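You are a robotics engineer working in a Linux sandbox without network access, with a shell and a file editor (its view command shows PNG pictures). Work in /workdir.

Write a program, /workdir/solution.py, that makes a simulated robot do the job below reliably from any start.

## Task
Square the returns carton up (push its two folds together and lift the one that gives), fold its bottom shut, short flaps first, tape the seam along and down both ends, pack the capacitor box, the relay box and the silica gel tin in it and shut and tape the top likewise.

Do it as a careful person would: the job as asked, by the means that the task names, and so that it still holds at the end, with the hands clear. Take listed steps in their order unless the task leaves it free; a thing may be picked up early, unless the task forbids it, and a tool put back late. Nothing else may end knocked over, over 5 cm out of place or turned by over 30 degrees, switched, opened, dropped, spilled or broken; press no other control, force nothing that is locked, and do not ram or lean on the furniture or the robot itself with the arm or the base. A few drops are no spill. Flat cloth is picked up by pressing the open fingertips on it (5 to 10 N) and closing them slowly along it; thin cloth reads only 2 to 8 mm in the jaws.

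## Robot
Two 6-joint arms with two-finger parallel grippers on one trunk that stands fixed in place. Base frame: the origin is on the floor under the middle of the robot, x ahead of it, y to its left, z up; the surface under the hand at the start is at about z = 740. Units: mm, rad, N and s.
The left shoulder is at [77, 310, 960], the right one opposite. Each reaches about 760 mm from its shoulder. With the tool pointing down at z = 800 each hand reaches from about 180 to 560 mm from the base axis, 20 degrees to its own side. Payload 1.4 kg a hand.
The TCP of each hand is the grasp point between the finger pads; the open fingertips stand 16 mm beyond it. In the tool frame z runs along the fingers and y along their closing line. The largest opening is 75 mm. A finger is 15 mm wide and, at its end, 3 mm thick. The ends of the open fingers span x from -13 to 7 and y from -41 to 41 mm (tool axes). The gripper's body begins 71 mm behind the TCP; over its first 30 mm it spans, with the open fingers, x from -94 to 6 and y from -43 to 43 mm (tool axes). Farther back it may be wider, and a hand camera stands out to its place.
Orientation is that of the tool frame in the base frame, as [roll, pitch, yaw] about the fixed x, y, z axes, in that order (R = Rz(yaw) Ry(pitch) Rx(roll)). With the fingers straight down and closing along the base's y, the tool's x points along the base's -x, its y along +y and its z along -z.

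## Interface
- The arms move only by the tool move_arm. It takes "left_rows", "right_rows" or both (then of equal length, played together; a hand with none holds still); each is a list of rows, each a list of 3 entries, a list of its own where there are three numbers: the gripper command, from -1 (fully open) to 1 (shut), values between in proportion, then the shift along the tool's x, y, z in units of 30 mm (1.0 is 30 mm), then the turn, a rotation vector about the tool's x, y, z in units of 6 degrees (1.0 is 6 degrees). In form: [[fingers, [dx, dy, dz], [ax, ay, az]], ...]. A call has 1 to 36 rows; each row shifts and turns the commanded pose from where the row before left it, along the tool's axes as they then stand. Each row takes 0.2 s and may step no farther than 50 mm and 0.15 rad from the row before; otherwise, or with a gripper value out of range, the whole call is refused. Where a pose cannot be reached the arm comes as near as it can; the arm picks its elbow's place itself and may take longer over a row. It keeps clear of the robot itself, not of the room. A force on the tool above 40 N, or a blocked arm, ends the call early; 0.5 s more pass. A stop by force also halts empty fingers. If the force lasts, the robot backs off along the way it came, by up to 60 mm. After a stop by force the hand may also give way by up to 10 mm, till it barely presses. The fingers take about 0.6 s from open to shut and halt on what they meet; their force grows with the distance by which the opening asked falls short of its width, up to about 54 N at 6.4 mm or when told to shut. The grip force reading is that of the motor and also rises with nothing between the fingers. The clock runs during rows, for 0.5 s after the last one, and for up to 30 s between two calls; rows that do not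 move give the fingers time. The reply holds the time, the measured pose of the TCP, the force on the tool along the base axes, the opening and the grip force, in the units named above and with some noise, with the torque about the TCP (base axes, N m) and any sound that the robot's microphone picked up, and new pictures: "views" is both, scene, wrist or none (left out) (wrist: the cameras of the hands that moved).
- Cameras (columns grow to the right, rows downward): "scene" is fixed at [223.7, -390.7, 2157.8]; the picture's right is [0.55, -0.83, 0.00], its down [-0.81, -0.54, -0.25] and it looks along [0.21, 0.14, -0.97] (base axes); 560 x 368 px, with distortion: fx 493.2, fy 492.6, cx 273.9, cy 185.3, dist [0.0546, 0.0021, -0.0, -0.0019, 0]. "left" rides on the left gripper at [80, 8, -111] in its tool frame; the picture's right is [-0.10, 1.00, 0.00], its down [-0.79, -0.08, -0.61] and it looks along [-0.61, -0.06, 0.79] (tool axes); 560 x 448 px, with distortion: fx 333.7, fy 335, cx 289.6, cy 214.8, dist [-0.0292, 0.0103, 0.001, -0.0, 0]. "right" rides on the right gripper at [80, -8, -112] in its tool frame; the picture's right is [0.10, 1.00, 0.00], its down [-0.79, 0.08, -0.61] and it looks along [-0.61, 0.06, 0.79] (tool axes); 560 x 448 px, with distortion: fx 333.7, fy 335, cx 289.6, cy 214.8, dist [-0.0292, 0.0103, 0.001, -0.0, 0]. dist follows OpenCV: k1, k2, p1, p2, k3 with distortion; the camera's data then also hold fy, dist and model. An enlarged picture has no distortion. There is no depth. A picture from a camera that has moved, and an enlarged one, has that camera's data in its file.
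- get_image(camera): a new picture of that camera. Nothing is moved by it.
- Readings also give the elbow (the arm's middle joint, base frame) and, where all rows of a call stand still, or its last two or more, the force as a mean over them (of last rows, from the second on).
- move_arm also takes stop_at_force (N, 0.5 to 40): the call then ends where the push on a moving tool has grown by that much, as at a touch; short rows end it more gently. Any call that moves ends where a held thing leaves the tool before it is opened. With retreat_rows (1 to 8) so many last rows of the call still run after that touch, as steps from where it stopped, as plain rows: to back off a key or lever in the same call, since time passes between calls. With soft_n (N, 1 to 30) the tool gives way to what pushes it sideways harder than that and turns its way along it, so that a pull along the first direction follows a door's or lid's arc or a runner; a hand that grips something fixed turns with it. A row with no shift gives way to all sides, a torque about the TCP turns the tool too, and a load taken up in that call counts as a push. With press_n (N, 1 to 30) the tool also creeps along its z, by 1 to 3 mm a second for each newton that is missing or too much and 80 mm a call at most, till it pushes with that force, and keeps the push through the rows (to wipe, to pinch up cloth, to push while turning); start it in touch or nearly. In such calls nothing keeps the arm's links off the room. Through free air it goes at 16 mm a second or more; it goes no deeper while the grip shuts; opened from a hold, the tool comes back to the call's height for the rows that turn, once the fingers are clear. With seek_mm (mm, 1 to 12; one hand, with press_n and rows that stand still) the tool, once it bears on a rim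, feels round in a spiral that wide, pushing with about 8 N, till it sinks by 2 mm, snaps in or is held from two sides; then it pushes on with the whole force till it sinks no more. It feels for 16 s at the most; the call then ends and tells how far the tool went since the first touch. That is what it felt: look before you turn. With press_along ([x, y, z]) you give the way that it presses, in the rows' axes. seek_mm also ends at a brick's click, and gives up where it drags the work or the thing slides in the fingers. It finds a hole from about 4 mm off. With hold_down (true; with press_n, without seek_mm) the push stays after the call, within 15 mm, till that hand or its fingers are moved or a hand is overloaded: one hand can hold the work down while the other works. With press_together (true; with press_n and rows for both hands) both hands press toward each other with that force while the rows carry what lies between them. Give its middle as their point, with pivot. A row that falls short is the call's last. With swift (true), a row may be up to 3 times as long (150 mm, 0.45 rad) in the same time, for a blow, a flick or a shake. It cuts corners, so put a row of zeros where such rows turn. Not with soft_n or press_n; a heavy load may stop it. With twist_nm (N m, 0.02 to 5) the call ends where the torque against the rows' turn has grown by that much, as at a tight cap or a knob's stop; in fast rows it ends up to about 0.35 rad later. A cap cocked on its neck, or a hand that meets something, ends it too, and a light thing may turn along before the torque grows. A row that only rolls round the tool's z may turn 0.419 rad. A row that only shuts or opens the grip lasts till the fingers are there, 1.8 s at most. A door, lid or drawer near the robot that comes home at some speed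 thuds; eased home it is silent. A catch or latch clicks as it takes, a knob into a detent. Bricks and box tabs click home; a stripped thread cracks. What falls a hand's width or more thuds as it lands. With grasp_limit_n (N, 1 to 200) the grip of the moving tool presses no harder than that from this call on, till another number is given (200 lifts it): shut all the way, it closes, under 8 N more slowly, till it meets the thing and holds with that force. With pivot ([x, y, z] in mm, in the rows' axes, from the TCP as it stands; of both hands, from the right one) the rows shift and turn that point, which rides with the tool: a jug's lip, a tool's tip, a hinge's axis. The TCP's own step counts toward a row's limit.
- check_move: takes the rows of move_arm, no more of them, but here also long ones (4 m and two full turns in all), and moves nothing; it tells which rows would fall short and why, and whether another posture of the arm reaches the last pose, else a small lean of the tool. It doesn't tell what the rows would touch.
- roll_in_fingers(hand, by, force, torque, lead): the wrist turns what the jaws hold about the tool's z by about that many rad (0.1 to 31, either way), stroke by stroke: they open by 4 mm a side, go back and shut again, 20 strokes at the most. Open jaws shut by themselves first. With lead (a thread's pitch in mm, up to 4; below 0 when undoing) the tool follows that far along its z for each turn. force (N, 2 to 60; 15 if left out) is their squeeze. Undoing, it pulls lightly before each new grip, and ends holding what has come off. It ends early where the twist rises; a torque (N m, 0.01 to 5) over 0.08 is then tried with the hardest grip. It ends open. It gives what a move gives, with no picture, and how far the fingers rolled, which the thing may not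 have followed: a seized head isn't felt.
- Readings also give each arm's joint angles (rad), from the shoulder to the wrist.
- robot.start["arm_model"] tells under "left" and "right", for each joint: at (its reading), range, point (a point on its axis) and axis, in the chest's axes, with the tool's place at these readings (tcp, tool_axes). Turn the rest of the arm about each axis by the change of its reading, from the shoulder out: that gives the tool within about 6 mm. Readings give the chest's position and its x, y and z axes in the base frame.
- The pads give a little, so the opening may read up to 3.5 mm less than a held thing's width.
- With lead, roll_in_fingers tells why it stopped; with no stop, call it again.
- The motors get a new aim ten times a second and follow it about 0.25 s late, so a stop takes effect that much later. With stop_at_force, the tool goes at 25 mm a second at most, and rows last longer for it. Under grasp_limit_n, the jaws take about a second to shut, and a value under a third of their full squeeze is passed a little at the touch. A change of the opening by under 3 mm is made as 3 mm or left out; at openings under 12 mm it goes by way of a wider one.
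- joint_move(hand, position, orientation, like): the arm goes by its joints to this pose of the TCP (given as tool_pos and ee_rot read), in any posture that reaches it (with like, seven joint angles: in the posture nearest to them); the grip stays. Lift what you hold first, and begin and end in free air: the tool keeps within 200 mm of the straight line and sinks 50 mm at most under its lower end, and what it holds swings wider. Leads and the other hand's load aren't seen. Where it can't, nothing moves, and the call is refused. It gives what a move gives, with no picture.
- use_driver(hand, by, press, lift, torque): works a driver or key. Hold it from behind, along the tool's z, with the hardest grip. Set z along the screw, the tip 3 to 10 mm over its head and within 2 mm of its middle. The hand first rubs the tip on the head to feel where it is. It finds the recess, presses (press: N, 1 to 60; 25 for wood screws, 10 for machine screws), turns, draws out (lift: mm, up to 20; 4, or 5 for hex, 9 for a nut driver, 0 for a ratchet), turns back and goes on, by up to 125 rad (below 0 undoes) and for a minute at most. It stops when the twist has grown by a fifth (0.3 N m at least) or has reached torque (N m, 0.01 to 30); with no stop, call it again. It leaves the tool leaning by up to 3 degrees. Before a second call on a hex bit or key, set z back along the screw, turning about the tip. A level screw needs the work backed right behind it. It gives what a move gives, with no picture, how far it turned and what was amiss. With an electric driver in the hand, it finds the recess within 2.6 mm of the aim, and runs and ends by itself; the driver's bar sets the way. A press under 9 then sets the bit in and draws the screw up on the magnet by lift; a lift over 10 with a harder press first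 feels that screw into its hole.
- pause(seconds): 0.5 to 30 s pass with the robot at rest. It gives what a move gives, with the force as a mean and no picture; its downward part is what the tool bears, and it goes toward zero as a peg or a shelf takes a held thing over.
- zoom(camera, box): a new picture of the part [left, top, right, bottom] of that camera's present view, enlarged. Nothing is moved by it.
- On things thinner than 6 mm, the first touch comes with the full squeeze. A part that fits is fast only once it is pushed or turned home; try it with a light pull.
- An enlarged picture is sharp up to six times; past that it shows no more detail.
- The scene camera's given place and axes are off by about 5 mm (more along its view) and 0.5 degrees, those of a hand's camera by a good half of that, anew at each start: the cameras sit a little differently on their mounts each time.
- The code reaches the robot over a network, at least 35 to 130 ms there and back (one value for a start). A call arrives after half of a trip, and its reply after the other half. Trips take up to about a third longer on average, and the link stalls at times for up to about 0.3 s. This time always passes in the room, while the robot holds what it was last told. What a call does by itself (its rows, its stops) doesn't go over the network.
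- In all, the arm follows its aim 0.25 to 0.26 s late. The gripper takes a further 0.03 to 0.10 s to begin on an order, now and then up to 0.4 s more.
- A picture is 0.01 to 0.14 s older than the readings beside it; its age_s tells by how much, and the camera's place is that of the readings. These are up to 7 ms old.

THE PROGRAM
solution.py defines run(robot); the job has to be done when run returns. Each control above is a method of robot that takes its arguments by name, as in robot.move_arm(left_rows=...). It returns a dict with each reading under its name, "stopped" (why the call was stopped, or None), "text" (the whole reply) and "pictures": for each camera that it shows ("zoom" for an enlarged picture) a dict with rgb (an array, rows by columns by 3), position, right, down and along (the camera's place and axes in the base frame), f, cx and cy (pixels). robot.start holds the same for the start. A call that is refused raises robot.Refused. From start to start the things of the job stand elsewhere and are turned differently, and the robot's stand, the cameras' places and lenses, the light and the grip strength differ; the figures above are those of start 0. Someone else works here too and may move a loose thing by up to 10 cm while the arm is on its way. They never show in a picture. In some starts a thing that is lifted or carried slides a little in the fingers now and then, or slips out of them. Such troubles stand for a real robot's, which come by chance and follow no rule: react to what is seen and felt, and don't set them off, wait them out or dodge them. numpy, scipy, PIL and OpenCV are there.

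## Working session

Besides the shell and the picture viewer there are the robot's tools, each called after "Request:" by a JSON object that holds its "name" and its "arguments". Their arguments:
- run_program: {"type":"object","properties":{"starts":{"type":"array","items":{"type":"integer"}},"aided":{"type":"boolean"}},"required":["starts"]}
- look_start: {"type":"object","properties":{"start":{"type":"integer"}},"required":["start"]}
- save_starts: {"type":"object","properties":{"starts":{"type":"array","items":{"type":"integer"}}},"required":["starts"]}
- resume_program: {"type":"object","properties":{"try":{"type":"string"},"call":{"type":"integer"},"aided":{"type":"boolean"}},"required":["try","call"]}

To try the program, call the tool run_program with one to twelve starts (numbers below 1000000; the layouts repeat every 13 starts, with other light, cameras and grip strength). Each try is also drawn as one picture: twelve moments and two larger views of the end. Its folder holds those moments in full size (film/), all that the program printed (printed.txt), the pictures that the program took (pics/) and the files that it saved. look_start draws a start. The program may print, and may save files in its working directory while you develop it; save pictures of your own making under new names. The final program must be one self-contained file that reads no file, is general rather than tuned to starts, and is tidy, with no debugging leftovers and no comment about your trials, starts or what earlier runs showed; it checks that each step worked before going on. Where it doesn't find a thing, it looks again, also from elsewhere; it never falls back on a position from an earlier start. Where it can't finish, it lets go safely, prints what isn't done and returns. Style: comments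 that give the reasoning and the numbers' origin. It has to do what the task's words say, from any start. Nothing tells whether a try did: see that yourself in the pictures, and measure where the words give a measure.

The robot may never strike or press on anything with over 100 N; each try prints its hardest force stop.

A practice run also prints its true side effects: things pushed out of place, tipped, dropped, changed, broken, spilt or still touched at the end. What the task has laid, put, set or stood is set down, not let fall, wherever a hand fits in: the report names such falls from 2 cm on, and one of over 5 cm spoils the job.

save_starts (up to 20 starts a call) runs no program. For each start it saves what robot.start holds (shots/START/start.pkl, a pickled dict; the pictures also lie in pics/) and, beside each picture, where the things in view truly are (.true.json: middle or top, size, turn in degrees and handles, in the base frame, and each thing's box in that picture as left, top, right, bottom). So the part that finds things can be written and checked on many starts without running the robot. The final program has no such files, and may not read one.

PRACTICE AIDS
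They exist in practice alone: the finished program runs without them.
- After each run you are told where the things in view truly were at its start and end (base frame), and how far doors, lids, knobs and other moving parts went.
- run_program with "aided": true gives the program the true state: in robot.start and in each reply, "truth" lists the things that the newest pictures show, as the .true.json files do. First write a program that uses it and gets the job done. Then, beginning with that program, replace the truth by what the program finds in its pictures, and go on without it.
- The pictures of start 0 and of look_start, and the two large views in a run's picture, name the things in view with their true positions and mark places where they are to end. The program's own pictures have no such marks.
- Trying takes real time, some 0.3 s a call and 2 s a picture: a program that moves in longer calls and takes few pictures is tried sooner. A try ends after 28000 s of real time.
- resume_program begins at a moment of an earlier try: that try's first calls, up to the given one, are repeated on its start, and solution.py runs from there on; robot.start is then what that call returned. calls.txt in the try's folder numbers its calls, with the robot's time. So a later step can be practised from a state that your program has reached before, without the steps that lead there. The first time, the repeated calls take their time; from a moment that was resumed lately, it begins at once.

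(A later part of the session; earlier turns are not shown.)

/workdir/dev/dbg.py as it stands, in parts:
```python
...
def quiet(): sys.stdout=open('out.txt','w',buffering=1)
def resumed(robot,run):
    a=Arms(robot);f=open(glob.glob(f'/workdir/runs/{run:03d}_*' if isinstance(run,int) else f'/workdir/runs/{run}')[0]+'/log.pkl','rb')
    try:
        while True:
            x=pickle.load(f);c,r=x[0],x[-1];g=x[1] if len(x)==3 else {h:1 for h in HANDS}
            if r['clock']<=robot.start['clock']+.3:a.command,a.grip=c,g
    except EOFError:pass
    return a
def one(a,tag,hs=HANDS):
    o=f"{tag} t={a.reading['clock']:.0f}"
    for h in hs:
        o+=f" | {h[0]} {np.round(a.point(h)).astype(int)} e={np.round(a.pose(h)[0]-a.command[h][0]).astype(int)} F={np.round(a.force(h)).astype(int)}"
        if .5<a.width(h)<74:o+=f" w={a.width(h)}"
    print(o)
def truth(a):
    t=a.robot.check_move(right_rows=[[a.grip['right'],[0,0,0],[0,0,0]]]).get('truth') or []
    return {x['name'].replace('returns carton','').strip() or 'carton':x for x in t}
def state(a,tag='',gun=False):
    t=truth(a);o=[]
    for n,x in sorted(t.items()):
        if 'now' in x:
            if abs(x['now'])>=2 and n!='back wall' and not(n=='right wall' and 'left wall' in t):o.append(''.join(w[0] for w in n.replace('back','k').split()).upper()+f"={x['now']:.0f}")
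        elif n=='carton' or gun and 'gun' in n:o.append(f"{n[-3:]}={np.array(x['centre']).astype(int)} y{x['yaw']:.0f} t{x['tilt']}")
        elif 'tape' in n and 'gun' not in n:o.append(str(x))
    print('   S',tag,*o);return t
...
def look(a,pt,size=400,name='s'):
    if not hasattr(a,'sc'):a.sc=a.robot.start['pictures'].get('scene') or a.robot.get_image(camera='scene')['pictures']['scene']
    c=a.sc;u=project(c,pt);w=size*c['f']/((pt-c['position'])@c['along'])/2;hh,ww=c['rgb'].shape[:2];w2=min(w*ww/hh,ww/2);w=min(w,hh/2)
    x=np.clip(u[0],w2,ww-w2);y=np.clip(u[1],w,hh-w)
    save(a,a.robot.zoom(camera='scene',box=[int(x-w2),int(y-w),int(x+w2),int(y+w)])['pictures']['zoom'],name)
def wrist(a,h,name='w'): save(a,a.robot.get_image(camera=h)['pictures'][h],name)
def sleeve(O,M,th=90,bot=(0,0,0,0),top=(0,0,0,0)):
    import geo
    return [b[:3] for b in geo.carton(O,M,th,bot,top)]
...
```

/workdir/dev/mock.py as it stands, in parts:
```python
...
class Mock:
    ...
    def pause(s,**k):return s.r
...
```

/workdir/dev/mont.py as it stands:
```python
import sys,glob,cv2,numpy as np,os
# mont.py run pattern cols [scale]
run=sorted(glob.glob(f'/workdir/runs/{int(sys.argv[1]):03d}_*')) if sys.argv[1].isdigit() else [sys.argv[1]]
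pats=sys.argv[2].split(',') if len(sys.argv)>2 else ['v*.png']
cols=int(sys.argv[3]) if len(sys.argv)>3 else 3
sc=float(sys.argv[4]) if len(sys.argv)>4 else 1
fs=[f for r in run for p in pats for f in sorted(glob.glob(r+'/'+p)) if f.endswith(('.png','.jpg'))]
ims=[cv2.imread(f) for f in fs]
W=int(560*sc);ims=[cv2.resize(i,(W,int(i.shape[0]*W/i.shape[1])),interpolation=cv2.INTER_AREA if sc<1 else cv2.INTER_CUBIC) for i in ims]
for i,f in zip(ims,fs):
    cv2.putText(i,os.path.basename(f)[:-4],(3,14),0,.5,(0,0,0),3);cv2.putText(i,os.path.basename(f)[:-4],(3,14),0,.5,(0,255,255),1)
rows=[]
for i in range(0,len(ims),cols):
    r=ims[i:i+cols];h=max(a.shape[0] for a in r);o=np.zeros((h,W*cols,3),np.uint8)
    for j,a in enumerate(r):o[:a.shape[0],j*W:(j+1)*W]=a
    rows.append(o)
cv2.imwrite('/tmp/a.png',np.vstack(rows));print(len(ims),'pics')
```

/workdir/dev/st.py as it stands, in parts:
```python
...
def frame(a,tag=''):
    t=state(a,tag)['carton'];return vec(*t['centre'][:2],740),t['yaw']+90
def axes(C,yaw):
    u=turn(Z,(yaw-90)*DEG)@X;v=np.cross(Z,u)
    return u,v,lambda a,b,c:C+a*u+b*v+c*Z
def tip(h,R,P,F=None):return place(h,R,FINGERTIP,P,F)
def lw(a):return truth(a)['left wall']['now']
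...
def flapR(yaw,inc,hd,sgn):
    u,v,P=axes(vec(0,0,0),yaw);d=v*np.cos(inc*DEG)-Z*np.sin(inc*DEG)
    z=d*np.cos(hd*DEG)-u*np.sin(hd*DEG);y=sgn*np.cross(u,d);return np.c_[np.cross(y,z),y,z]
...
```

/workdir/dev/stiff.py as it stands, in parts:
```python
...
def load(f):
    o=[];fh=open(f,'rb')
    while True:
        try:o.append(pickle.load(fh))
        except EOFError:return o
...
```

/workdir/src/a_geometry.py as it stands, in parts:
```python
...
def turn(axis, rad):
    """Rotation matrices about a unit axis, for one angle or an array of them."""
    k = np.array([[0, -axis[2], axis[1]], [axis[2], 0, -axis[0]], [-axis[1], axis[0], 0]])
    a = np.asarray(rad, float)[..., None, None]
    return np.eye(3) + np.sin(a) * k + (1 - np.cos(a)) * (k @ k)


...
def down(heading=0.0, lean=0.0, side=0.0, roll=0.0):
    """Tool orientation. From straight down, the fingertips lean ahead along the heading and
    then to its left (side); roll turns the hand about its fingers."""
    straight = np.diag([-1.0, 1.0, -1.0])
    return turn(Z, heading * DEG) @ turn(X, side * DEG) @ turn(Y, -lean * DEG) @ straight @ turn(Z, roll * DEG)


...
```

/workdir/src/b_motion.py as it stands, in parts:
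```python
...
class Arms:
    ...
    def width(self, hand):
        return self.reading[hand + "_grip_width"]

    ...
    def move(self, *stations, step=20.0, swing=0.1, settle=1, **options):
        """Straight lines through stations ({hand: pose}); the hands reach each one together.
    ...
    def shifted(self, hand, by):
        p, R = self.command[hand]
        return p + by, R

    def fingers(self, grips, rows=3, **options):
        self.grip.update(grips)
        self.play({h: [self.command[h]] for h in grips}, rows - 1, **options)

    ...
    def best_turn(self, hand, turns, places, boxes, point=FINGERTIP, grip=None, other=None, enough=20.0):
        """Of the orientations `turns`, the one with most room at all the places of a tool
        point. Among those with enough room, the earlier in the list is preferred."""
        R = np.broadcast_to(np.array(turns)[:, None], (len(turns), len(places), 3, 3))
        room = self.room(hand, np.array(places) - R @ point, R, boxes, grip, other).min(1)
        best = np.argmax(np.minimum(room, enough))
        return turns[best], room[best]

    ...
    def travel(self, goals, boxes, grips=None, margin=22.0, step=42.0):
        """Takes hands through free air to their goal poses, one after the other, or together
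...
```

View /tmp/a.png

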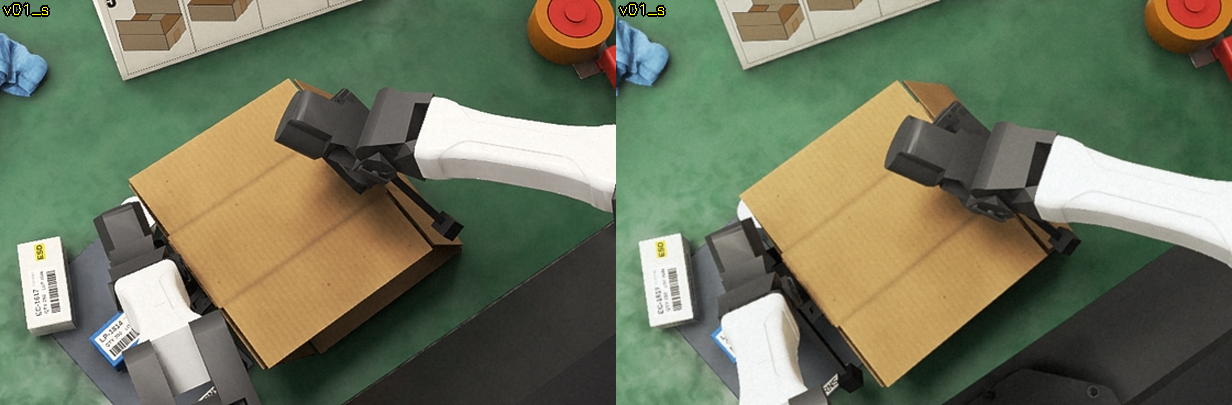

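```bash
cd /workdir; cat > solution.py <<'E'
import sys; sys.path.insert(0,'/workdir/dev')
from sq import *
def run(robot):
    quiet()
    a=resumed(robot,'033_start6')
    C,yaw=frame(a);u,v,P=axes(C,yaw)
    a.move({'right':a.shifted('right',20*u+20*Z)},step=4);state(a,'r off')
    a.move({'left':a.shifted('left',-40*u+10*Z)},step=5);state(a,'l off')
    for i in range(3):robot.pause(seconds=2);state(a,'wait')
    look(a,P(0,0,100),500)
E

```

```text
(no output)
```

Request:
{"name": "resume_program", "arguments": {"try": "033_start6", "call": 36, "aided": true}}

```text
start 6: the program ran to its end; ended at 53 s after 13 calls; force stops 0; side effects: none; picture: runs/034_start6/film.png
truly, at the start (base frame, mm): returns carton middle [491.0, -7.0, 742.0], turned -85.0 degrees; capacitor box middle [599.0, 328.0, 769.0], turned -21.0 degrees; returns carton inside top [446.0, -11.0, 828.0], turned -85.0 degrees; relay box middle [494.0, 263.0, 766.0], turned -79.0 degrees; silica gel tin middle [611.0, 190.0, 769.0], turned -178.0 degrees; returns carton front bottom flap middle [397.0, -15.0, 742.0], turned to 0.0 degrees (shut 90.0, open 0.0); returns carton left bottom flap middle [398.0, 21.0, 749.0], turned to 0.0 degrees (shut 90.0, open 0.0); returns carton back bottom flap middle [412.0, -184.0, 752.0], turned to 0.0 degrees (shut 90.0, open 0.0); returns carton left wall middle [488.0, 28.0, 749.0], turned to 2.0 degrees (shut 90.0, open 0.0); returns carton back wall middle [505.0, -176.0, 752.0], turned to 178.0 degrees (shut 90.0, open 0.0); returns carton left top flap middle [578.0, 36.0, 749.0], turned to 0.0 degrees (shut 90.0, open 0.0); returns carton front top flap middle [584.0, 1.0, 742.0], turned to 0.0 degrees (shut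 90.0, open 0.0); returns board middle [492.0, 263.0, 744.0], turned -79.0 degrees; returns carton back top flap middle [599.0, -168.0, 752.0], turned to 0.0 degrees (shut 90.0, open 0.0)
truly, at the end (base frame, mm): returns carton middle [490.0, -15.0, 742.0], turned -84.0 degrees; capacitor box middle [599.0, 328.0, 769.0], turned -21.0 degrees; relay box middle [494.0, 263.0, 766.0], turned -79.0 degrees; silica gel tin middle [611.0, 190.0, 769.0], turned -178.0 degrees; returns carton back wall middle [499.0, -112.0, 885.0], turned to 124.9 degrees (shut 90.0, open 0.0); returns board middle [492.0, 263.0, 744.0], turned -79.0 degrees; returns carton back bottom flap middle [406.0, -121.0, 885.0], turned to 0.0 degrees (shut 90.0, open 0.0); returns carton back top flap middle [593.0, -103.0, 885.0], turned to -0.3 degrees (shut 90.0, open 0.0); returns carton left wall middle [483.0, 57.0, 815.0], turned to 55.1 degrees (shut 90.0, open 0.0); returns carton left bottom flap middle [393.0, 49.0, 815.0], turned to 0.0 degrees (shut 90.0, open 0.0); returns carton left top flap middle [572.0, 65.0, 814.0], turned to 1.3 degrees (shut 90.0, open 0.0); returns carton right top flap middle [596.0, -176.0, 812.0], turned to -0.0 degrees (shut 90.0, open 0.0); returns carton front bottom flap middle [396.0, -24.0, 742.0], turned to 0.9 degrees (shut 90.0, open 0.0); returns carton front top flap middle [583.0, -6.0, 742.0], turned to 0.4 degrees (shut 90.0, open 0.0); leaflet middle [861.0, -127.0, 873.0], turned -102.0 degrees; red tape gun middle [496.0, -468.0, 769.0], turned -12.0 degrees
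truly, parts that move: returns carton front bottom flap turns from 90 (shut) to 0 (open) degrees: 0 at the start, 0 to 0.9 on the way, 0.9 at the end; returns carton left bottom flap turns from 90 (shut) to 0 (open) degrees: 0 at the start, 0 to 0 on the way, 0 at the end; returns carton back bottom flap turns from 90 (shut) to 0 (open) degrees: 0 at the start, 0 to 0 on the way, 0 at the end; returns carton left wall turns from 90 (shut) to 0 (open) degrees: 2 at the start, 2 to 121.5 on the way, 55.1 at the end; returns carton back wall turns from 90 (shut) to 0 (open) degrees: 178 at the start, 58.5 to 178 on the way, 124.9 at the end; returns carton left top flap turns from 90 (shut) to 0 (open) degrees: 0 at the start, 0 to 4 on the way, 1.3 at the end; returns carton front top flap turns from 90 (shut) to 0 (open) degrees: 0 at the start, 0 to 0.4 on the way, 0.4 at the end; returns carton back top flap turns from 90 (shut) to 0 (open) degrees: 0 at the start, -0.3 to 0 on the way, -0.3 at the end
```

```bash
cd /workdir; cat runs/034_*/out.txt
```

```text
   S  ton=[490 -15 742] y-84 t0 LW=103
   S r off ton=[490 -15 742] y-84 t0 LW=55
   S l off ton=[490 -15 742] y-84 t0 LW=55
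   S wait ton=[490 -15 742] y-84 t0 LW=55
   S wait ton=[490 -15 742] y-84 t0 LW=55
   S wait ton=[490 -15 742] y-84 t0 LW=55
```

```bash
cd /workdir; cat >> dev/sq.py <<'E'
def standup(a,hd=20,sgn=-1,inc0=15,inc1=68,vend=45):
    C,yaw=frame(a);u,v,P=axes(C,yaw);M=np.c_[u,v,Z];h='right';th=lw(a)
    if th==10:th=55
    W=sleeve(C,M,th);n=170*np.sin(th*DEG)+5;uu=170*np.cos(th*DEG);R=flapR(yaw,inc0,hd,sgn)
    a.travel({'left':(vec(330,330,930),down(0,20)),h:(P(uu,-166,n+12),R)},W,{h:-.3})
    a.move({h:(P(uu,-120,n+3),R)},step=10);one(a,'in',[h]);state(a)
    a.fingers({h:1},4,grasp_limit_n=25);one(a,'pinch',[h]);state(a);wrist(a,h)
    if not 1<a.width(h)<8 and a.width(h)<74:raise SystemExit
    for ph in (12,24,36,48,58,68,78,86,90):
        z=256*np.sin(ph*DEG)+np.interp(ph,(0,30),(n,170))*np.cos(ph*DEG)
        vv=vend-170+170*np.sin(ph*DEG)-256*np.cos(ph*DEG) if ph>58 else np.interp(ph,(0,58),(-120,vend-161))
        a.move({h:(P(np.interp(ph,(0,50),(uu,uu*.6)),vv,z),flapR(yaw,np.interp(ph,(10,75),(inc0,inc1)),hd,sgn))},step=15);one(a,ph,[h]);state(a)
        if ph in(48,90):look(a,P(0,0,100),550)
    a.fingers({h:0},4);state(a,'open')
    a.move({h:a.shifted(h,-40*a.command[h][1][:,2])});state(a,'off')
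    look(a,P(0,0,150),500)
E
cat > solution.py <<'E'
import sys; sys.path.insert(0,'/workdir/dev')
from sq import *
def run(robot):
    quiet()
    a=resumed(robot,'034_start6')
    standup(a)
E
python3 dev/mock.py 6 34 53; tail -3 runs/034_start6/calls.txt
```

```text
mock end pinch t=52 | r [ 393 -104  882
47 53.0 s check_move
48 53.0 s get_image
49 53.2 s zoom
```

```bash
cd /workdir; echo "MOCK=os.getcwd()=='/tmp/mock'" >> dev/dbg.py; sed -i 's/if not 1<a.width(h)<8 and a.width(h)<74:raise/if not 1<a.width(h)<8 and not MOCK:raise/' dev/sq.py; python3 dev/mock.py 6 34 53
```

```text
mock end    S open ton=[491  -7 742] y-
```

Request:
{"name": "resume_program", "arguments": {"try": "034_start6", "call": 47, "aided": true}}

```text
start 6: the program ran to its end; ended at 84 s after 34 calls; force stops 0; side effects: none; picture: runs/035_start6/film.png
truly, at the start (base frame, mm): returns carton middle [491.0, -7.0, 742.0], turned -85.0 degrees; capacitor box middle [599.0, 328.0, 769.0], turned -21.0 degrees; returns carton inside top [446.0, -11.0, 828.0], turned -85.0 degrees; relay box middle [494.0, 263.0, 766.0], turned -79.0 degrees; silica gel tin middle [611.0, 190.0, 769.0], turned -178.0 degrees; returns carton front bottom flap middle [397.0, -15.0, 742.0], turned to 0.0 degrees (shut 90.0, open 0.0); returns carton left bottom flap middle [398.0, 21.0, 749.0], turned to 0.0 degrees (shut 90.0, open 0.0); returns carton back bottom flap middle [412.0, -184.0, 752.0], turned to 0.0 degrees (shut 90.0, open 0.0); returns carton left wall middle [488.0, 28.0, 749.0], turned to 2.0 degrees (shut 90.0, open 0.0); returns carton back wall middle [505.0, -176.0, 752.0], turned to 178.0 degrees (shut 90.0, open 0.0); returns carton left top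 flap middle [578.0, 36.0, 749.0], turned to 0.0 degrees (shut 90.0, open 0.0); returns carton front top flap middle [584.0, 1.0, 742.0], turned to 0.0 degrees (shut 90.0, open 0.0); returns board middle [492.0, 263.0, 744.0], turned -79.0 degrees; returns carton back top flap middle [599.0, -168.0, 752.0], turned to 0.0 degrees (shut 90.0, open 0.0)
truly, at the end (base frame, mm): returns carton middle [377.0, -15.0, 876.0], turned -84.0 degrees; capacitor box middle [599.0, 328.0, 769.0], turned -21.0 degrees; returns carton inside top [464.0, -5.0, 921.0], turned -84.0 degrees; relay box middle [494.0, 263.0, 766.0], turned -79.0 degrees; silica gel tin middle [611.0, 190.0, 769.0], turned -178.0 degrees; returns carton back bottom flap middle [541.0, -71.0, 970.0], turned to 0.6 degrees (shut 90.0, open 0.0); returns carton right bottom flap middle [471.0, -165.0, 966.0], turned to -1.1 degrees (shut 90.0, open 0.0); returns carton back wall middle [541.0, -71.0, 876.0], turned to 115.6 degrees (shut 90.0, open 0.0); returns carton right wall middle [472.0, -164.0, 876.0], turned to 64.4 degrees (shut 90.0, open 0.0); returns carton front bottom flap middle [378.0, -14.0, 970.0], turned to 0.9 degrees (shut 90.0, open 0.0); returns carton left bottom flap middle [447.0, 78.0, 966.0], turned to 0.0 degrees (shut 90.0, open 0.0); returns carton left wall middle [447.0, 78.0, 876.0], turned to 64.4 degrees (shut 90.0, open 0.0); returns carton back top flap middle [542.0, -71.0, 783.0], turned to -0.3 degrees (shut 90.0, open 0.0); returns carton right top flap middle [471.0, -164.0, 787.0], turned to -0.0 degrees (shut 90.0, open 0.0); returns board middle [492.0, 263.0, 744.0], turned -79.0 degrees; returns carton front top flap middle [379.0, -14.0, 783.0], turned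 to 1.5 degrees (shut 90.0, open 0.0)
truly, parts that move: returns carton front bottom flap turns from 90 (shut) to 0 (open) degrees: 0 at the start, 0 to 0.9 on the way, 0.9 at the end; returns carton left bottom flap turns from 90 (shut) to 0 (open) degrees: 0 at the start, 0 to 0 on the way, 0 at the end; returns carton back bottom flap turns from 90 (shut) to 0 (open) degrees: 0 at the start, -10.2 to 14.7 on the way, 0.6 at the end; returns carton left wall turns from 90 (shut) to 0 (open) degrees: 2 at the start, 2 to 102.7 on the way, 64.4 at the end; returns carton back wall turns from 90 (shut) to 0 (open) degrees: 178 at the start, 77.3 to 178 on the way, 115.6 at the end; returns carton left top flap turns from 90 (shut) to 0 (open) degrees: 0 at the start, -0.2 to 1.4 on the way, -0.2 at the end; returns carton front top flap turns from 90 (shut) to 0 (open) degrees: 0 at the start, 0 to 3.9 on the way, 1.5 at the end; returns carton back top flap turns from 90 (shut) to 0 (open) degrees: 0 at the start, -0.3 to 0 on the way, -0.3 at the end
```

```bash
cd /workdir; cat runs/035_*/out.txt; python3 dev/mont.py 35 'v*.png' 2 1
```

```text
   S  ton=[490 -15 742] y-84 t0 LW=55
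WARN reach right 0.01 [ 50.9  17.  174.6 -86.2 -23.5 -78.5]
in t=62 | r [ 392 -114  884] e=[-1  0  1] F=[-1  0  2] w=48.8
   S  ton=[490 -15 742] y-84 t0 LW=55
pinch t=66 | r [ 395 -114  892] e=[2 1 7] F=[0 1 1] w=3.1
   S  KBF=-10 ton=[483   7 749] y-86 t4 LW=40
12 t=68 | r [ 393 -105  940] e=[ 0  1 -1] F=[ 1  0 -2] w=3.1
   S  KBF=-5 ton=[458  -1 773] y-85 t13 FTF=2 LW=46
24 t=70 | r [392 -95 987] e=[-1  1 -2] F=[ 0  0 -2] w=3.1
   S  KBF=-4 ton=[422 -11 799] y-85 t24 FTF=2 LW=52
36 t=71 | r [ 390  -86 1019] e=[-1  0 -1] F=[-1 -1 -2] w=3.1
   S  KBF=-4 ton=[381 -18 823] y-85 t35 FTF=2 LW=56
48 t=72 | r [ 389  -77 1033] e=[-1  1 -1] F=[-1 -1 -1] w=3.1
   S  KBF=-3 ton=[347 -16 841] y-84 t45 FTF=2 LW=58
58 t=74 | r [ 390  -74 1037] e=[1 2 1] F=[-1  0  0] w=3.1
   S  KBF=-3 ton=[325 -15 853] y-84 t52 FTF=2 LW=58
68 t=76 | r [ 442  -67 1032] e=[3 3 3] F=[-1  0 -2] w=3.1
   S  ton=[345 -14 865] y-85 t63 FTF=3 LW=60
78 t=78 | r [ 492  -60 1017] e=[3 6 4] F=[-2 -1  0] w=3.1
   S  KBF=4 ton=[367 -14 872] y-85 t74 FTF=4 LW=64
86 t=79 | r [531 -56 997] e=[3 5 3] F=[-4 -3  0] w=3.1
   S  KBF=11 ton=[388 -15 875] y-84 t82 FTF=4 LW=66 RBF=-2
90 t=80 | r [547 -55 987] e=[2 4 3] F=[-4 -2  2] w=3.1
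   S  KBF=15 ton=[399 -14 876] y-84 t87 FTF=4 LW=65 RBF=-4
   S open ton=[377 -15 876] y-84 t90 LW=64
   S off ton=[377 -15 876] y-84 t90 LW=64
4 pics
```

View /tmp/a.png

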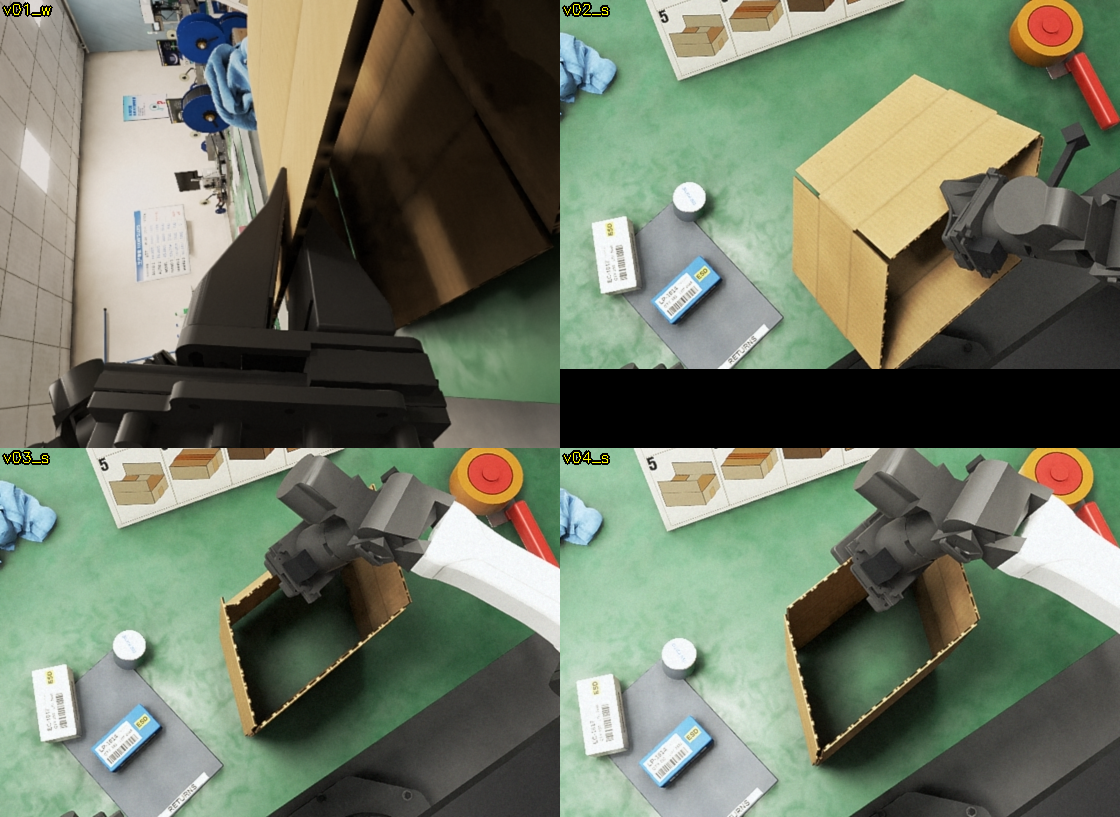

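```bash
cd /workdir; sed -n 1,40p dev/geo.py | cut -c1-200; tail -4 runs/035_start6/calls.txt; python3 - <<'E'
import json
t=json.load(open('/workdir/shots/6/pics/000_scene.true.json'))
t=t['things'] if isinstance(t,dict) else t
for x in t:
    if 'carton' in x['name']:print({k:v for k,v in x.items() if k not in('box',)})
E
```

```text
from kin import *
_F=A([-7,1.5,12,4],[2,1.5,12,4],[-14,3,-6,6],[0,3,-6,6],[-26,5,-28,8],[-3,7,-28,9],[-50,9,-50,10],[-25,10,-52,13],[-5,11,-52,13],[-80,10,-62,12])
_B=A(*[[x,y,-78,14] for x in(-80,-44,-8) for y in(-32,0,32)],*[[-44,0,z,31] for z in(-105,-135,-165)],[-80,0,-100,18],[15,0,-120,9],[45,0,-120,9])
NAMES=['tip']*2+['f1']*2+['f2']*2+['f3']*4
NAMES=NAMES*2+['plate']*9+['motor']*4+['stalk']*2+['cam']+['wrist']*2+['fore']*5+['upper']*3
def handballs(h,g):
    a=37.5*(1-g)/2;f=_F+A(0,a,0,0)
    return np.vstack([f,f*A(1,-1,1,1),_B,[84,8*SIDE[h],-117,20]])
def balls(h,p,R,g):
    b=handballs(h,g);c=ik(h,p,R)[0];P=fk(h,c,True)[2]
    arm=[P[4]+(P[3]-P[4])*t for t in(.5,1)]+[P[3]+(P[2]-P[3])*t for t in(.2,.4,.6,.8,1)]+[P[2]+(P[1]-P[2])*t for t in(.3,.6,.9)]
    return np.vstack([b[:,:3]@R.T+p,arm]),np.r_[b[:,3],36,38,36,36,36,42,48,42,42,50]
def box(c,size,R=np.eye(3),name=''): return (np.array(c,float),np.array(size,float)/2,R,name)
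TABLE=box((500,0,640),(3000,3000,200),name='table')
def gaps(B,boxes):
    P,r=B;out=[]
    for c,hs,R,n in boxes:
        q=np.abs((P-c)@R)-hs;d=np.linalg.norm(np.maximum(q,0),axis=1)+np.minimum(q.max(1),0)-r
        out.append(d)
    return np.array(out)
def worst(h,p,R,g,boxes,skip=()):
    d=gaps(balls(h,p,R,g),boxes)
    for i,n in enumerate(NAMES):
        if n in skip:d[:,i]=999
    i,j=np.unravel_index(d.argmin(),d.shape);return round(d[i,j],1),boxes[i][3],NAMES[j]
def armgap(B1,B2):
    return (np.linalg.norm(B1[0][:,None]-B2[0],axis=2)-B1[1][:,None]-B2[1]).min()
def carton(C,M,th=90,bot=(0,0,0,0),top=(0,0,0,0)):
    """C: middle of the front wall's outer face; M columns u,v(toward top flaps),n(inward); flaps front,right,back,left"""
    e=A(np.cos(th*D),0,np.sin(th*D));k=[A(-118,0,2),A(118,0,2)];k+=[k[1]+166*e,k[0]+166*e];o=[]
    for i,n in enumerate('FRKL'):
        a,b=k[i],k[(i+1)%4];L=np.linalg.norm(b-a);d=(b-a)/L;inn=np.cross(d,Y);m=(a+b)/2
        o.append(box(C+M@m,(L+4,101,4),M@np.column_stack([d,Y,inn]),n+'W'))
        for s,ang,t in((-1,bot[i],'BF'),(1,top[i],'TF')):
            f=s*Y*np.cos(ang*D)+inn*np.sin(ang*D);l=85 if i%2==0 else 82
            o.append(box(C+M@(m+s*Y*51+f*l/2),(L-3,l,4),M@np.column_stack([d,f,np.cross(d,f)]),n+t))
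    return o
def ikv(h,p,R):
    """vectorised: p (...,3), R (...,3,3) -> joints, margin"""
    w=p-R@A(44,0,166.3)-A(60,300*SIDE[h],960)
78 82.3 s check_move
79 83.5 s move_arm
80 83.6 s check_move
81 83.7 s zoom
{'name': 'returns carton', 'centre': [491.0, -7.0, 742.0], 'size': [240.0, 101.0, 4.0], 'yaw': -85.0, 'tilt': 0, 'foot_top_z': [740.0, 743.0]}
{'name': 'returns carton inside', 'top': [446.0, -11.0, 828.0], 'size': [228.0, 158.0], 'yaw': -85.0}
{'name': 'returns carton front bottom flap', 'centre': [397.0, -15.0, 742.0], 'handles': [[360.0, 21.0, 742.0]], 'moves': 'turns', 'axis': [-0.08, 1.0, 0.0], 'pivot': [440.0, -11.0, 742.0], 'now': 0.0, 'shut_open': [90.0, 0.0]}
{'name': 'returns carton left bottom flap', 'centre': [398.0, 21.0, 749.0], 'handles': [[366.0, -9.0, 750.0]], 'moves': 'turns', 'axis': [0.08, -1.0, 0.03], 'pivot': [441.0, 24.0, 749.0], 'now': 0.0, 'shut_open': [90.0, 0.0]}
{'name': 'returns carton back bottom flap', 'centre': [412.0, -184.0, 752.0], 'handles': [[380.0, -226.0, 752.0]], 'moves': 'turns', 'axis': [0.08, -1.0, 0.0], 'pivot': [455.0, -180.0, 752.0], 'now': 0.0, 'shut_open': [90.0, 0.0]}
{'name': 'returns carton left wall', 'centre': [488.0, 28.0, 749.0], 'moves': 'turns', 'axis': [-1.0, -0.08, 0.0], 'pivot': [495.0, -57.0, 750.0], 'now': 2.0, 'shut_open': [90.0, 0.0]}
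{'name': 'returns carton back wall', 'centre': [505.0, -176.0, 752.0], 'moves': 'turns', 'axis': [-1.0, -0.08, 0.0], 'pivot': [515.0, -296.0, 750.0], 'now': 178.0, 'shut_open': [90.0, 0.0]}
{'name': 'returns carton left top flap', 'centre': [578.0, 36.0, 749.0], 'handles': [[612.0, 39.0, 749.0]], 'moves': 'turns', 'axis': [-0.08, 1.0, -0.03], 'pivot': [535.0, 32.0, 749.0], 'now': 0.0, 'shut_open': [90.0, 0.0]}
{'name': 'returns carton front top flap', 'centre': [584.0, 1.0, 742.0], 'handles': [[619.0, 4.0, 742.0]], 'moves': 'turns', 'axis': [0.08, -1.0, 0.0], 'pivot': [541.0, -3.0, 742.0], 'now': 0.0, 'shut_open': [90.0, 0.0]}
{'name': 'returns carton back top flap', 'centre': [599.0, -168.0, 752.0], 'handles': [[633.0, -165.0, 752.0]], 'moves': 'turns', 'axis': [-0.08, 1.0, 0.0], 'pivot': [556.0, -172.0, 752.0], 'now': 0.0, 'shut_open': [90.0, 0.0]}
```

```bash
cd /workdir; cat > dev/up.py <<'E'
from dbg import *
from st import tip
class Up:
    """upright carton from the truth; end = which end is up"""
    def __init__(s,a,end='bottom',mock=(464,-45,-84)):
        t=truth(a);s.t=t
        if MOCK:s.O=vec(*mock[:2],740);s.yaw=mock[2]+90;s.th=90
        else:
            c=t['carton'];s.yaw=c['yaw']+90
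            s.th=t['left wall']['now'] if 'left wall' in t else t['right wall']['now'] if 'right wall' in t else 180-t['back wall']['now']
        s.u=turn(Z,s.yaw*DEG)@-Y;s.v=np.cross(Z,s.u)
        if not MOCK:s.O=vec(*c['centre'][:2],740)+83*(np.cos(s.th*DEG)*s.u+np.sin(s.th*DEG)*s.v)
    def P(s,a,b,c):return s.O+a*s.u+b*s.v+c*Z
    def boxes(s,flaps=(0,0,0,0),th=90):
        e=np.cos(th*DEG)*s.u+np.sin(th*DEG)*s.v
        return sleeve(s.O-83*e-2*s.v+136*Z,np.c_[s.u,-Z,s.v],th,flaps)
def cands(yaw,hds,leans=(10,20,30,40,50),sides=(0,),rolls=(0,)):
    return [down(yaw+hd,ln,sd,ro) for ro in rolls for ln in leans for sd in sides for hd in hds]
def nice(R,yaw=0):
    z=R[:,2];return f'z={np.round(z,2)} x={np.round(R[:,0],2)}'
def short(U,h,al,r=62,off=4):
    s=-SIDE[h];return U.P(s*(118-r*np.sin(al*DEG)+off*np.cos(al*DEG)),0,183+r*np.cos(al*DEG)+off*np.sin(al*DEG))
E
cat > solution.py <<'E'
import sys; sys.path.insert(0,'/workdir/dev')
from up import *
def run(robot):
    quiet()
    a=resumed(robot,'035_start6');U=Up(a);print(U.O,U.yaw)
    W=U.boxes((0,0,0,0),U.th);R={}
    for h in HANDS:
        s=-SIDE[h]
        R[h],m=a.best_turn(h,cands(U.yaw,[s*k for k in(90,75,60,45,30)],(20,30,40)),[short(U,h,al) for al in(-20,30,60,90,115)],U.boxes((0,115,0,115)),grip=1,enough=12);print('!',h,nice(R[h]),m)
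    a.travel({h:tip(h,R[h],short(U,h,0,62,30)) for h in HANDS},W,{h:1 for h in HANDS})
    def go(als,off=4):
        a.move(*[{h:tip(h,R[h],short(U,h,al,62,off)) for h in HANDS} for al in als],step=8);one(a,als[-1]);state(a)
    go([0]);go([10,20,30]);go([40,50,60]);go([70,80,90]);look(a,U.P(0,0,180),400)
    go([80,70,60,50,40,30,20,10,0]);robot.pause(seconds=3);state(a)
    go(range(10,91,10));robot.pause(seconds=12);go([80,70,60,50,40,30,20,10,0])
    go(range(10,101,10));go([110,120]);go([130,140]);look(a,U.P(0,0,180),400);go(range(130,19,-10))
    robot.pause(seconds=3);state(a);look(a,U.P(0,0,180),400)
E
python3 dev/mock.py 6 35 84
```

```text
! left z=[ 0.2 -0.3 -0.9] x=[-0.6  0.8 -0.3] 13.492516878554397   after [464. -45. 740.] 6
! right z=[ 0.1  0.3 -0.9] x=[-0.4 -0.9 -0.3] 19.108422535067177   after [464. -45. 740.] 6
WARN arms 3   after 30 t=90 | l [458  45
WARN arms -18   after 60 t=92 | l [460  21
WARN arms -16   after 90 t=93 | l [461  10
WARN arms -18   after 0 t=98 | l [454  76 
WARN arms -16   after 90 t=102 | l [461  1
WARN arms -18   after 0 t=106 | l [454  76
WARN arms -15   after 100 t=111 | l [461  
WARN arms 1   after 120 t=113 | l [461  
WARN arms -18   after 140 t=114 | l [459  
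mock end    S  ton=[491  -7 742] y-85 t
```

```bash
cd /workdir; sed -i 's/(20,30,40)),\[short/(20,30,40,50)),[short/; s/U.boxes((0,115,0,115)),grip=1/U.boxes((0,115,0,115))+[box(U.P(-s*200,0,400),(400,600,400),np.c_[U.u,U.v,Z])],grip=1/' solution.py; python3 dev/mock.py 6 35 84
```

```text
! left z=[ 0.1 -0.5 -0.9] x=[-0.1  0.9 -0.5] 14.612132051299483   after [464. -45. 740.] 6
! right z=[ 0.1  0.5 -0.9] x=[-0.1 -0.9 -0.5] 14.163268564080369   after [464. -45. 740.] 6
mock end    S  ton=[491  -7 742] y-85 t
```

Request:
{"name": "resume_program", "arguments": {"try": "035_start6", "call": 80, "aided": true}}

```text
start 6: the program ran to its end; ended at 139 s after 33 calls; force stops 3, the hardest at 49 N; side effects: w carton back bottom is still touched; w carton left bottom is still touched; w carton right bottom is still touched; picture: runs/036_start6/film.png
truly, at the start (base frame, mm): returns carton middle [491.0, -7.0, 742.0], turned -85.0 degrees; capacitor box middle [599.0, 328.0, 769.0], turned -21.0 degrees; returns carton inside top [446.0, -11.0, 828.0], turned -85.0 degrees; relay box middle [494.0, 263.0, 766.0], turned -79.0 degrees; silica gel tin middle [611.0, 190.0, 769.0], turned -178.0 degrees; returns carton front bottom flap middle [397.0, -15.0, 742.0], turned to 0.0 degrees (shut 90.0, open 0.0); returns carton left bottom flap middle [398.0, 21.0, 749.0], turned to 0.0 degrees (shut 90.0, open 0.0); returns carton back bottom flap middle [412.0, -184.0, 752.0], turned to 0.0 degrees (shut 90.0, open 0.0); returns carton left wall middle [488.0, 28.0, 749.0], turned to 2.0 degrees (shut 90.0, open 0.0); returns carton back wall middle [505.0, -176.0, 752.0], turned to 178.0 degrees (shut 90.0, open 0.0); returns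 carton left top flap middle [578.0, 36.0, 749.0], turned to 0.0 degrees (shut 90.0, open 0.0); returns carton front top flap middle [584.0, 1.0, 742.0], turned to 0.0 degrees (shut 90.0, open 0.0); returns board middle [492.0, 263.0, 744.0], turned -79.0 degrees; returns carton back top flap middle [599.0, -168.0, 752.0], turned to 0.0 degrees (shut 90.0, open 0.0)
truly, at the end (base frame, mm): returns carton middle [399.0, 48.0, 876.0], turned -50.0 degrees; capacitor box middle [599.0, 328.0, 769.0], turned -21.0 degrees; relay box middle [494.0, 263.0, 766.0], turned -79.0 degrees; silica gel tin middle [611.0, 190.0, 769.0], turned -178.0 degrees; returns carton front bottom flap middle [391.0, 41.0, 969.0], turned to -9.0 degrees (shut 90.0, open 0.0); returns carton right wall middle [533.0, -108.0, 876.0], turned to 2.0 degrees (shut 90.0, open 0.0); returns carton left bottom flap middle [374.0, 73.0, 966.0], turned to 9.0 degrees (shut 90.0, open 0.0); returns carton right bottom flap middle [534.0, -107.0, 966.0], turned to 7.1 degrees (shut 90.0, open 0.0); returns carton back bottom flap middle [525.0, -69.0, 968.0], turned to -21.5 degrees (shut 90.0, open 0.0); returns carton left wall middle [382.0, 79.0, 877.0], turned to 2.0 degrees (shut 90.0, open 0.0); returns carton right top flap middle [535.0, -105.0, 786.0], turned to -0.0 degrees (shut 90.0, open 0.0); returns carton back top flap middle [518.0, -74.0, 783.0], turned to -0.4 degrees (shut 90.0, open 0.0); returns carton front top flap middle [404.0, 52.0, 783.0], turned to 2.9 degrees (shut 90.0, open 0.0); returns carton left top flap middle [386.0, 83.0, 787.0], turned to -2.3 degrees (shut 90.0, open 0.0); returns board middle [492.0, 263.0, 744.0], turned -79.0 degrees; red tape gun middle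 [496.0, -468.0, 769.0], turned -12.0 degrees
truly, parts that move: returns carton front bottom flap turns from 90 (shut) to 0 (open) degrees: 0 at the start, -12.7 to 0.9 on the way, -9 at the end; returns carton left bottom flap turns from 90 (shut) to 0 (open) degrees: 0 at the start, 0 to 13.4 on the way, 9 at the end; returns carton back bottom flap turns from 90 (shut) to 0 (open) degrees: 0 at the start, -21.5 to 14.7 on the way, -21.5 at the end; returns carton left wall turns from 90 (shut) to 0 (open) degrees: 2 at the start, 2 to 65.7 on the way, 2 at the end; returns carton back wall turns from 90 (shut) to 0 (open) degrees: 178 at the start, 114.3 to 178 on the way, 178 at the end; returns carton left top flap turns from 90 (shut) to 0 (open) degrees: 0 at the start, -2.4 to 1.3 on the way, -2.3 at the end; returns carton front top flap turns from 90 (shut) to 0 (open) degrees: 0 at the start, -1.8 to 3.9 on the way, 2.9 at the end; returns carton back top flap turns from 90 (shut) to 0 (open) degrees: 0 at the start, -1.8 to 0 on the way, -0.4 at the end
```

```bash
cd /workdir; cat runs/036_*/out.txt; python3 dev/mont.py 36 'v*.png' 3 .8
```

```text
[455.2 -42.8 740. ] 6.0
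! left z=[ 0.1 -0.5 -0.9] x=[-0.1  0.9 -0.5] 14.612132051299795
! right z=[ 0.1  0.5 -0.9] x=[-0.1 -0.9 -0.5] 14.163268564080486
0 t=89 | l [441  82 985] e=[-1  3  0] F=[-3  3 -2] | r [ 469 -166  985] e=[ 1 -2  0] F=[ 2 -1  1]
   S  ton=[379 -16 876] y-84 t90 LBF=5 LW=65
30 t=91 | l [444  55 978] e=[-2  7  0] F=[-4  5  3] | r [ 467 -139  978] e=[ 2 -6  0] F=[ 0 -5  2]
   S  KBF=-4 ton=[350 -28 876] y-68 t90 FBF=-5 LBF=12 LW=59
60 t=93 | l [449  30 962] e=[0 6 5] F=[-2  5  8] | r [ 463 -115  957] e=[ 1 -6 -1] F=[ 2 -3  4]
   S  KBF=-8 ton=[361   3 876] y-56 t90 FBF=-8 LBF=10 LW=30
90 t=95 | l [450  12 938] e=[ 0  0 11] F=[-1  5 15] | r [466 -95 933] e=[5 3 5] F=[-4 -4  4]
   S  KBF=-15 ton=[378  16 876] y-54 t90 FBF=-12 LBF=13 LW=18
0 t=100 | l [443  79 982] e=[ 1  0 -3] F=[ 2 -1  0] | r [ 468 -164  985] e=[0 0 0] F=[-3  1 -1]
   S  KBF=-20 ton=[340  20 886] y-61 t77 FBF=-3 LBF=8 LW=53 RBF=3
   S  KBF=-20 ton=[340  20 886] y-61 t77 FBF=-3 LBF=8 LW=53 RBF=3
90 t=108 | l [447  13 935] e=[-3  0  8] F=[ 0  4 12] | r [470 -94 934] e=[8 4 7] F=[ 2 -1  8]
   S  KBF=-16 ton=[390  37 876] y-57 t90 FBF=-13 LBF=13 LW=10 RBF=11
0 t=125 | l [443  80 983] e=[ 0  1 -2] F=[ 3 -1  1] | r [ 468 -164  984] e=[0 0 0] F=[1 0 1]
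   S  KBF=-21 ton=[336  36 889] y-63 t77 FBF=-2 LBF=6 LW=51 RBF=3
100 t=130 | l [443  10 933] e=[-6 -2 16] F=[-4  7 25] | r [460 -98 917] e=[-1  1  1] F=[-6 -1  0]
   S  KBF=-21 ton=[407  57 876] y-55 t85 FBF=-9 LBF=9 LW=2 RBF=5
   | stops so far: 1, the hardest at 42 N stopped in row 5 (left hand): the force on the tool passed its limit at 42 N (the readings are from after the stop); the commanded pose is now the measured one
120 t=132 | l [441   9 935] e=[0 0 0] F=[-5  6 11] | r [461 -96 905] e=[0 0 0] F=[-4  0  1]
   S  KBF=-21 ton=[404  55 876] y-54 t86 FBF=-10 FTF=2 LBF=10 LW=2 RBF=7
   | stops so far: 2, the hardest at 48 N stopped in row 6 (left hand): the force on the tool passed its limit at 48 N (the readings are from after the stop); the commanded pose is now the measured one
140 t=134 | l [440   7 935] e=[0 0 0] F=[-5  4 12] | r [467 -94 903] e=[0 0 0] F=[-3 -1  0]
   S  KBF=-21 ton=[402  52 876] y-52 t87 FBF=-9 FTF=3 LBF=9 LTF=-2 LW=2 RBF=7
   | stops so far: 3, the hardest at 49 N stopped in row 6 (left hand): the force on the tool passed its limit at 49 N (the readings are from after the stop); the commanded pose is now the measured one
20 t=136 | l [439   5 935] e=[0 0 0] F=[-4  6 11] | r [470 -94 901] e=[0 0 0] F=[-2 -1  1]
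   S  KBF=-21 ton=[399  48 876] y-50 t88 FBF=-9 FTF=3 LBF=9 LTF=-2 LW=2 RBF=7
   S  KBF=-22 ton=[399  48 876] y-50 t88 FBF=-9 FTF=3 LBF=9 LTF=-2 LW=2 RBF=7
3 pics
```

View /tmp/a.png

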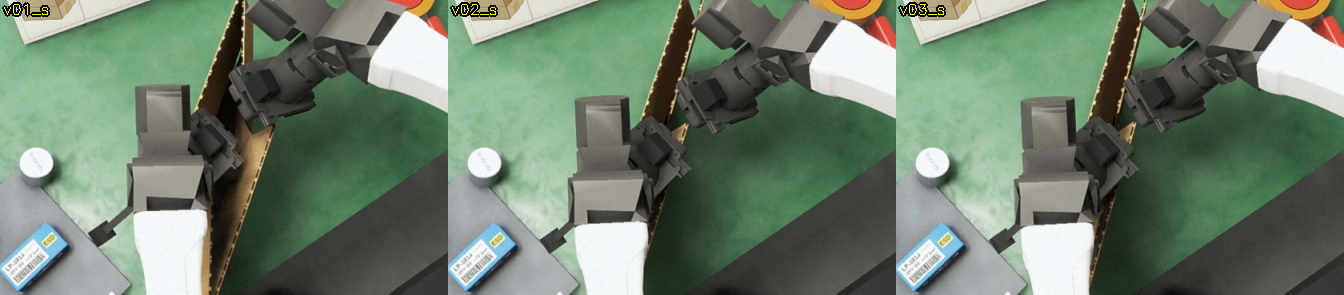

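```bash
cd /workdir; cat > solution.py <<'E'
import sys; sys.path.insert(0,'/workdir/dev')
from sq import *
def run(robot):
    quiet()
    a=resumed(robot,'033_start6')
    C,yaw=frame(a);u,v,P=axes(C,yaw)
    robot.pause(seconds=28);state(a)
    a.move({'right':a.shifted('right',40*Z)},step=5);state(a,'off')
    a.move({'right':a.shifted('right',20*u+20*Z)},step=4);state(a,'r off')
    a.move({'left':a.shifted('left',-40*u+10*Z)},step=5);state(a,'l off')
    for i in range(2):robot.pause(seconds=10);state(a,'wait')
E

```

```text
(no output)
```

Request:
{"name": "resume_program", "arguments": {"try": "033_start6", "call": 31, "aided": true}}

```text
start 6: the program ran to its end; ended at 93 s after 13 calls; force stops 0; side effects: none; picture: runs/037_start6/film.png
truly, at the start (base frame, mm): returns carton middle [491.0, -7.0, 742.0], turned -85.0 degrees; capacitor box middle [599.0, 328.0, 769.0], turned -21.0 degrees; returns carton inside top [446.0, -11.0, 828.0], turned -85.0 degrees; relay box middle [494.0, 263.0, 766.0], turned -79.0 degrees; silica gel tin middle [611.0, 190.0, 769.0], turned -178.0 degrees; returns carton front bottom flap middle [397.0, -15.0, 742.0], turned to 0.0 degrees (shut 90.0, open 0.0); returns carton left bottom flap middle [398.0, 21.0, 749.0], turned to 0.0 degrees (shut 90.0, open 0.0); returns carton back bottom flap middle [412.0, -184.0, 752.0], turned to 0.0 degrees (shut 90.0, open 0.0); returns carton left wall middle [488.0, 28.0, 749.0], turned to 2.0 degrees (shut 90.0, open 0.0); returns carton back wall middle [505.0, -176.0, 752.0], turned to 178.0 degrees (shut 90.0, open 0.0); returns carton left top flap middle [578.0, 36.0, 749.0], turned to 0.0 degrees (shut 90.0, open 0.0); returns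 carton front top flap middle [584.0, 1.0, 742.0], turned to 0.0 degrees (shut 90.0, open 0.0); returns board middle [492.0, 263.0, 744.0], turned -79.0 degrees; returns carton back top flap middle [599.0, -168.0, 752.0], turned to 0.0 degrees (shut 90.0, open 0.0)
truly, at the end (base frame, mm): returns carton middle [489.0, -17.0, 742.0], turned -85.0 degrees; capacitor box middle [599.0, 328.0, 769.0], turned -21.0 degrees; relay box middle [494.0, 263.0, 766.0], turned -79.0 degrees; silica gel tin middle [611.0, 190.0, 769.0], turned -178.0 degrees; returns carton back wall middle [495.0, -78.0, 904.0], turned to 111.1 degrees (shut 90.0, open 0.0); returns board middle [492.0, 263.0, 744.0], turned -79.0 degrees; returns carton back bottom flap middle [402.0, -87.0, 904.0], turned to 0.0 degrees (shut 90.0, open 0.0); returns carton back top flap middle [589.0, -69.0, 904.0], turned to -0.3 degrees (shut 90.0, open 0.0); returns carton left wall middle [481.0, 74.0, 824.0], turned to 68.9 degrees (shut 90.0, open 0.0); returns carton left bottom flap middle [391.0, 65.0, 824.0], turned to 0.0 degrees (shut 90.0, open 0.0); returns carton left top flap middle [570.0, 81.0, 823.0], turned to 1.4 degrees (shut 90.0, open 0.0); returns carton right top flap middle [593.0, -160.0, 822.0], turned to -0.0 degrees (shut 90.0, open 0.0); returns carton front bottom flap middle [396.0, -26.0, 742.0], turned to 0.8 degrees (shut 90.0, open 0.0); returns carton front top flap middle [583.0, -8.0, 742.0], turned to 0.4 degrees (shut 90.0, open 0.0); leaflet middle [861.0, -127.0, 873.0], turned -102.0 degrees; red tape gun middle [496.0, -468.0, 769.0], turned -12.0 degrees
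truly, parts that move: returns carton front bottom flap turns from 90 (shut) to 0 (open) degrees: 0 at the start, 0 to 0.8 on the way, 0.8 at the end; returns carton left bottom flap turns from 90 (shut) to 0 (open) degrees: 0 at the start, 0 to 0 on the way, 0 at the end; returns carton back bottom flap turns from 90 (shut) to 0 (open) degrees: 0 at the start, 0 to 0 on the way, 0 at the end; returns carton left wall turns from 90 (shut) to 0 (open) degrees: 2 at the start, 2 to 122.1 on the way, 68.9 at the end; returns carton back wall turns from 90 (shut) to 0 (open) degrees: 178 at the start, 57.9 to 178 on the way, 111.1 at the end; returns carton left top flap turns from 90 (shut) to 0 (open) degrees: 0 at the start, 0 to 4 on the way, 1.4 at the end; returns carton front top flap turns from 90 (shut) to 0 (open) degrees: 0 at the start, 0 to 0.4 on the way, 0.4 at the end; returns carton back top flap turns from 90 (shut) to 0 (open) degrees: 0 at the start, -0.3 to 0 on the way, -0.3 at the end
```

```bash
cd /workdir; cat runs/037_*/out.txt
```

```text
   S  ton=[491 -18 748] y-84 t3 LTF=4 LW=122
   S  ton=[491 -19 749] y-84 t3 LTF=4 LW=122
   S off ton=[489 -17 742] y-85 t0 LW=104
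   S r off ton=[489 -17 742] y-85 t0 LW=69
   S l off ton=[489 -17 742] y-85 t0 LW=69
   S wait ton=[489 -17 742] y-85 t0 LW=69
   S wait ton=[489 -17 742] y-85 t0 LW=69
```

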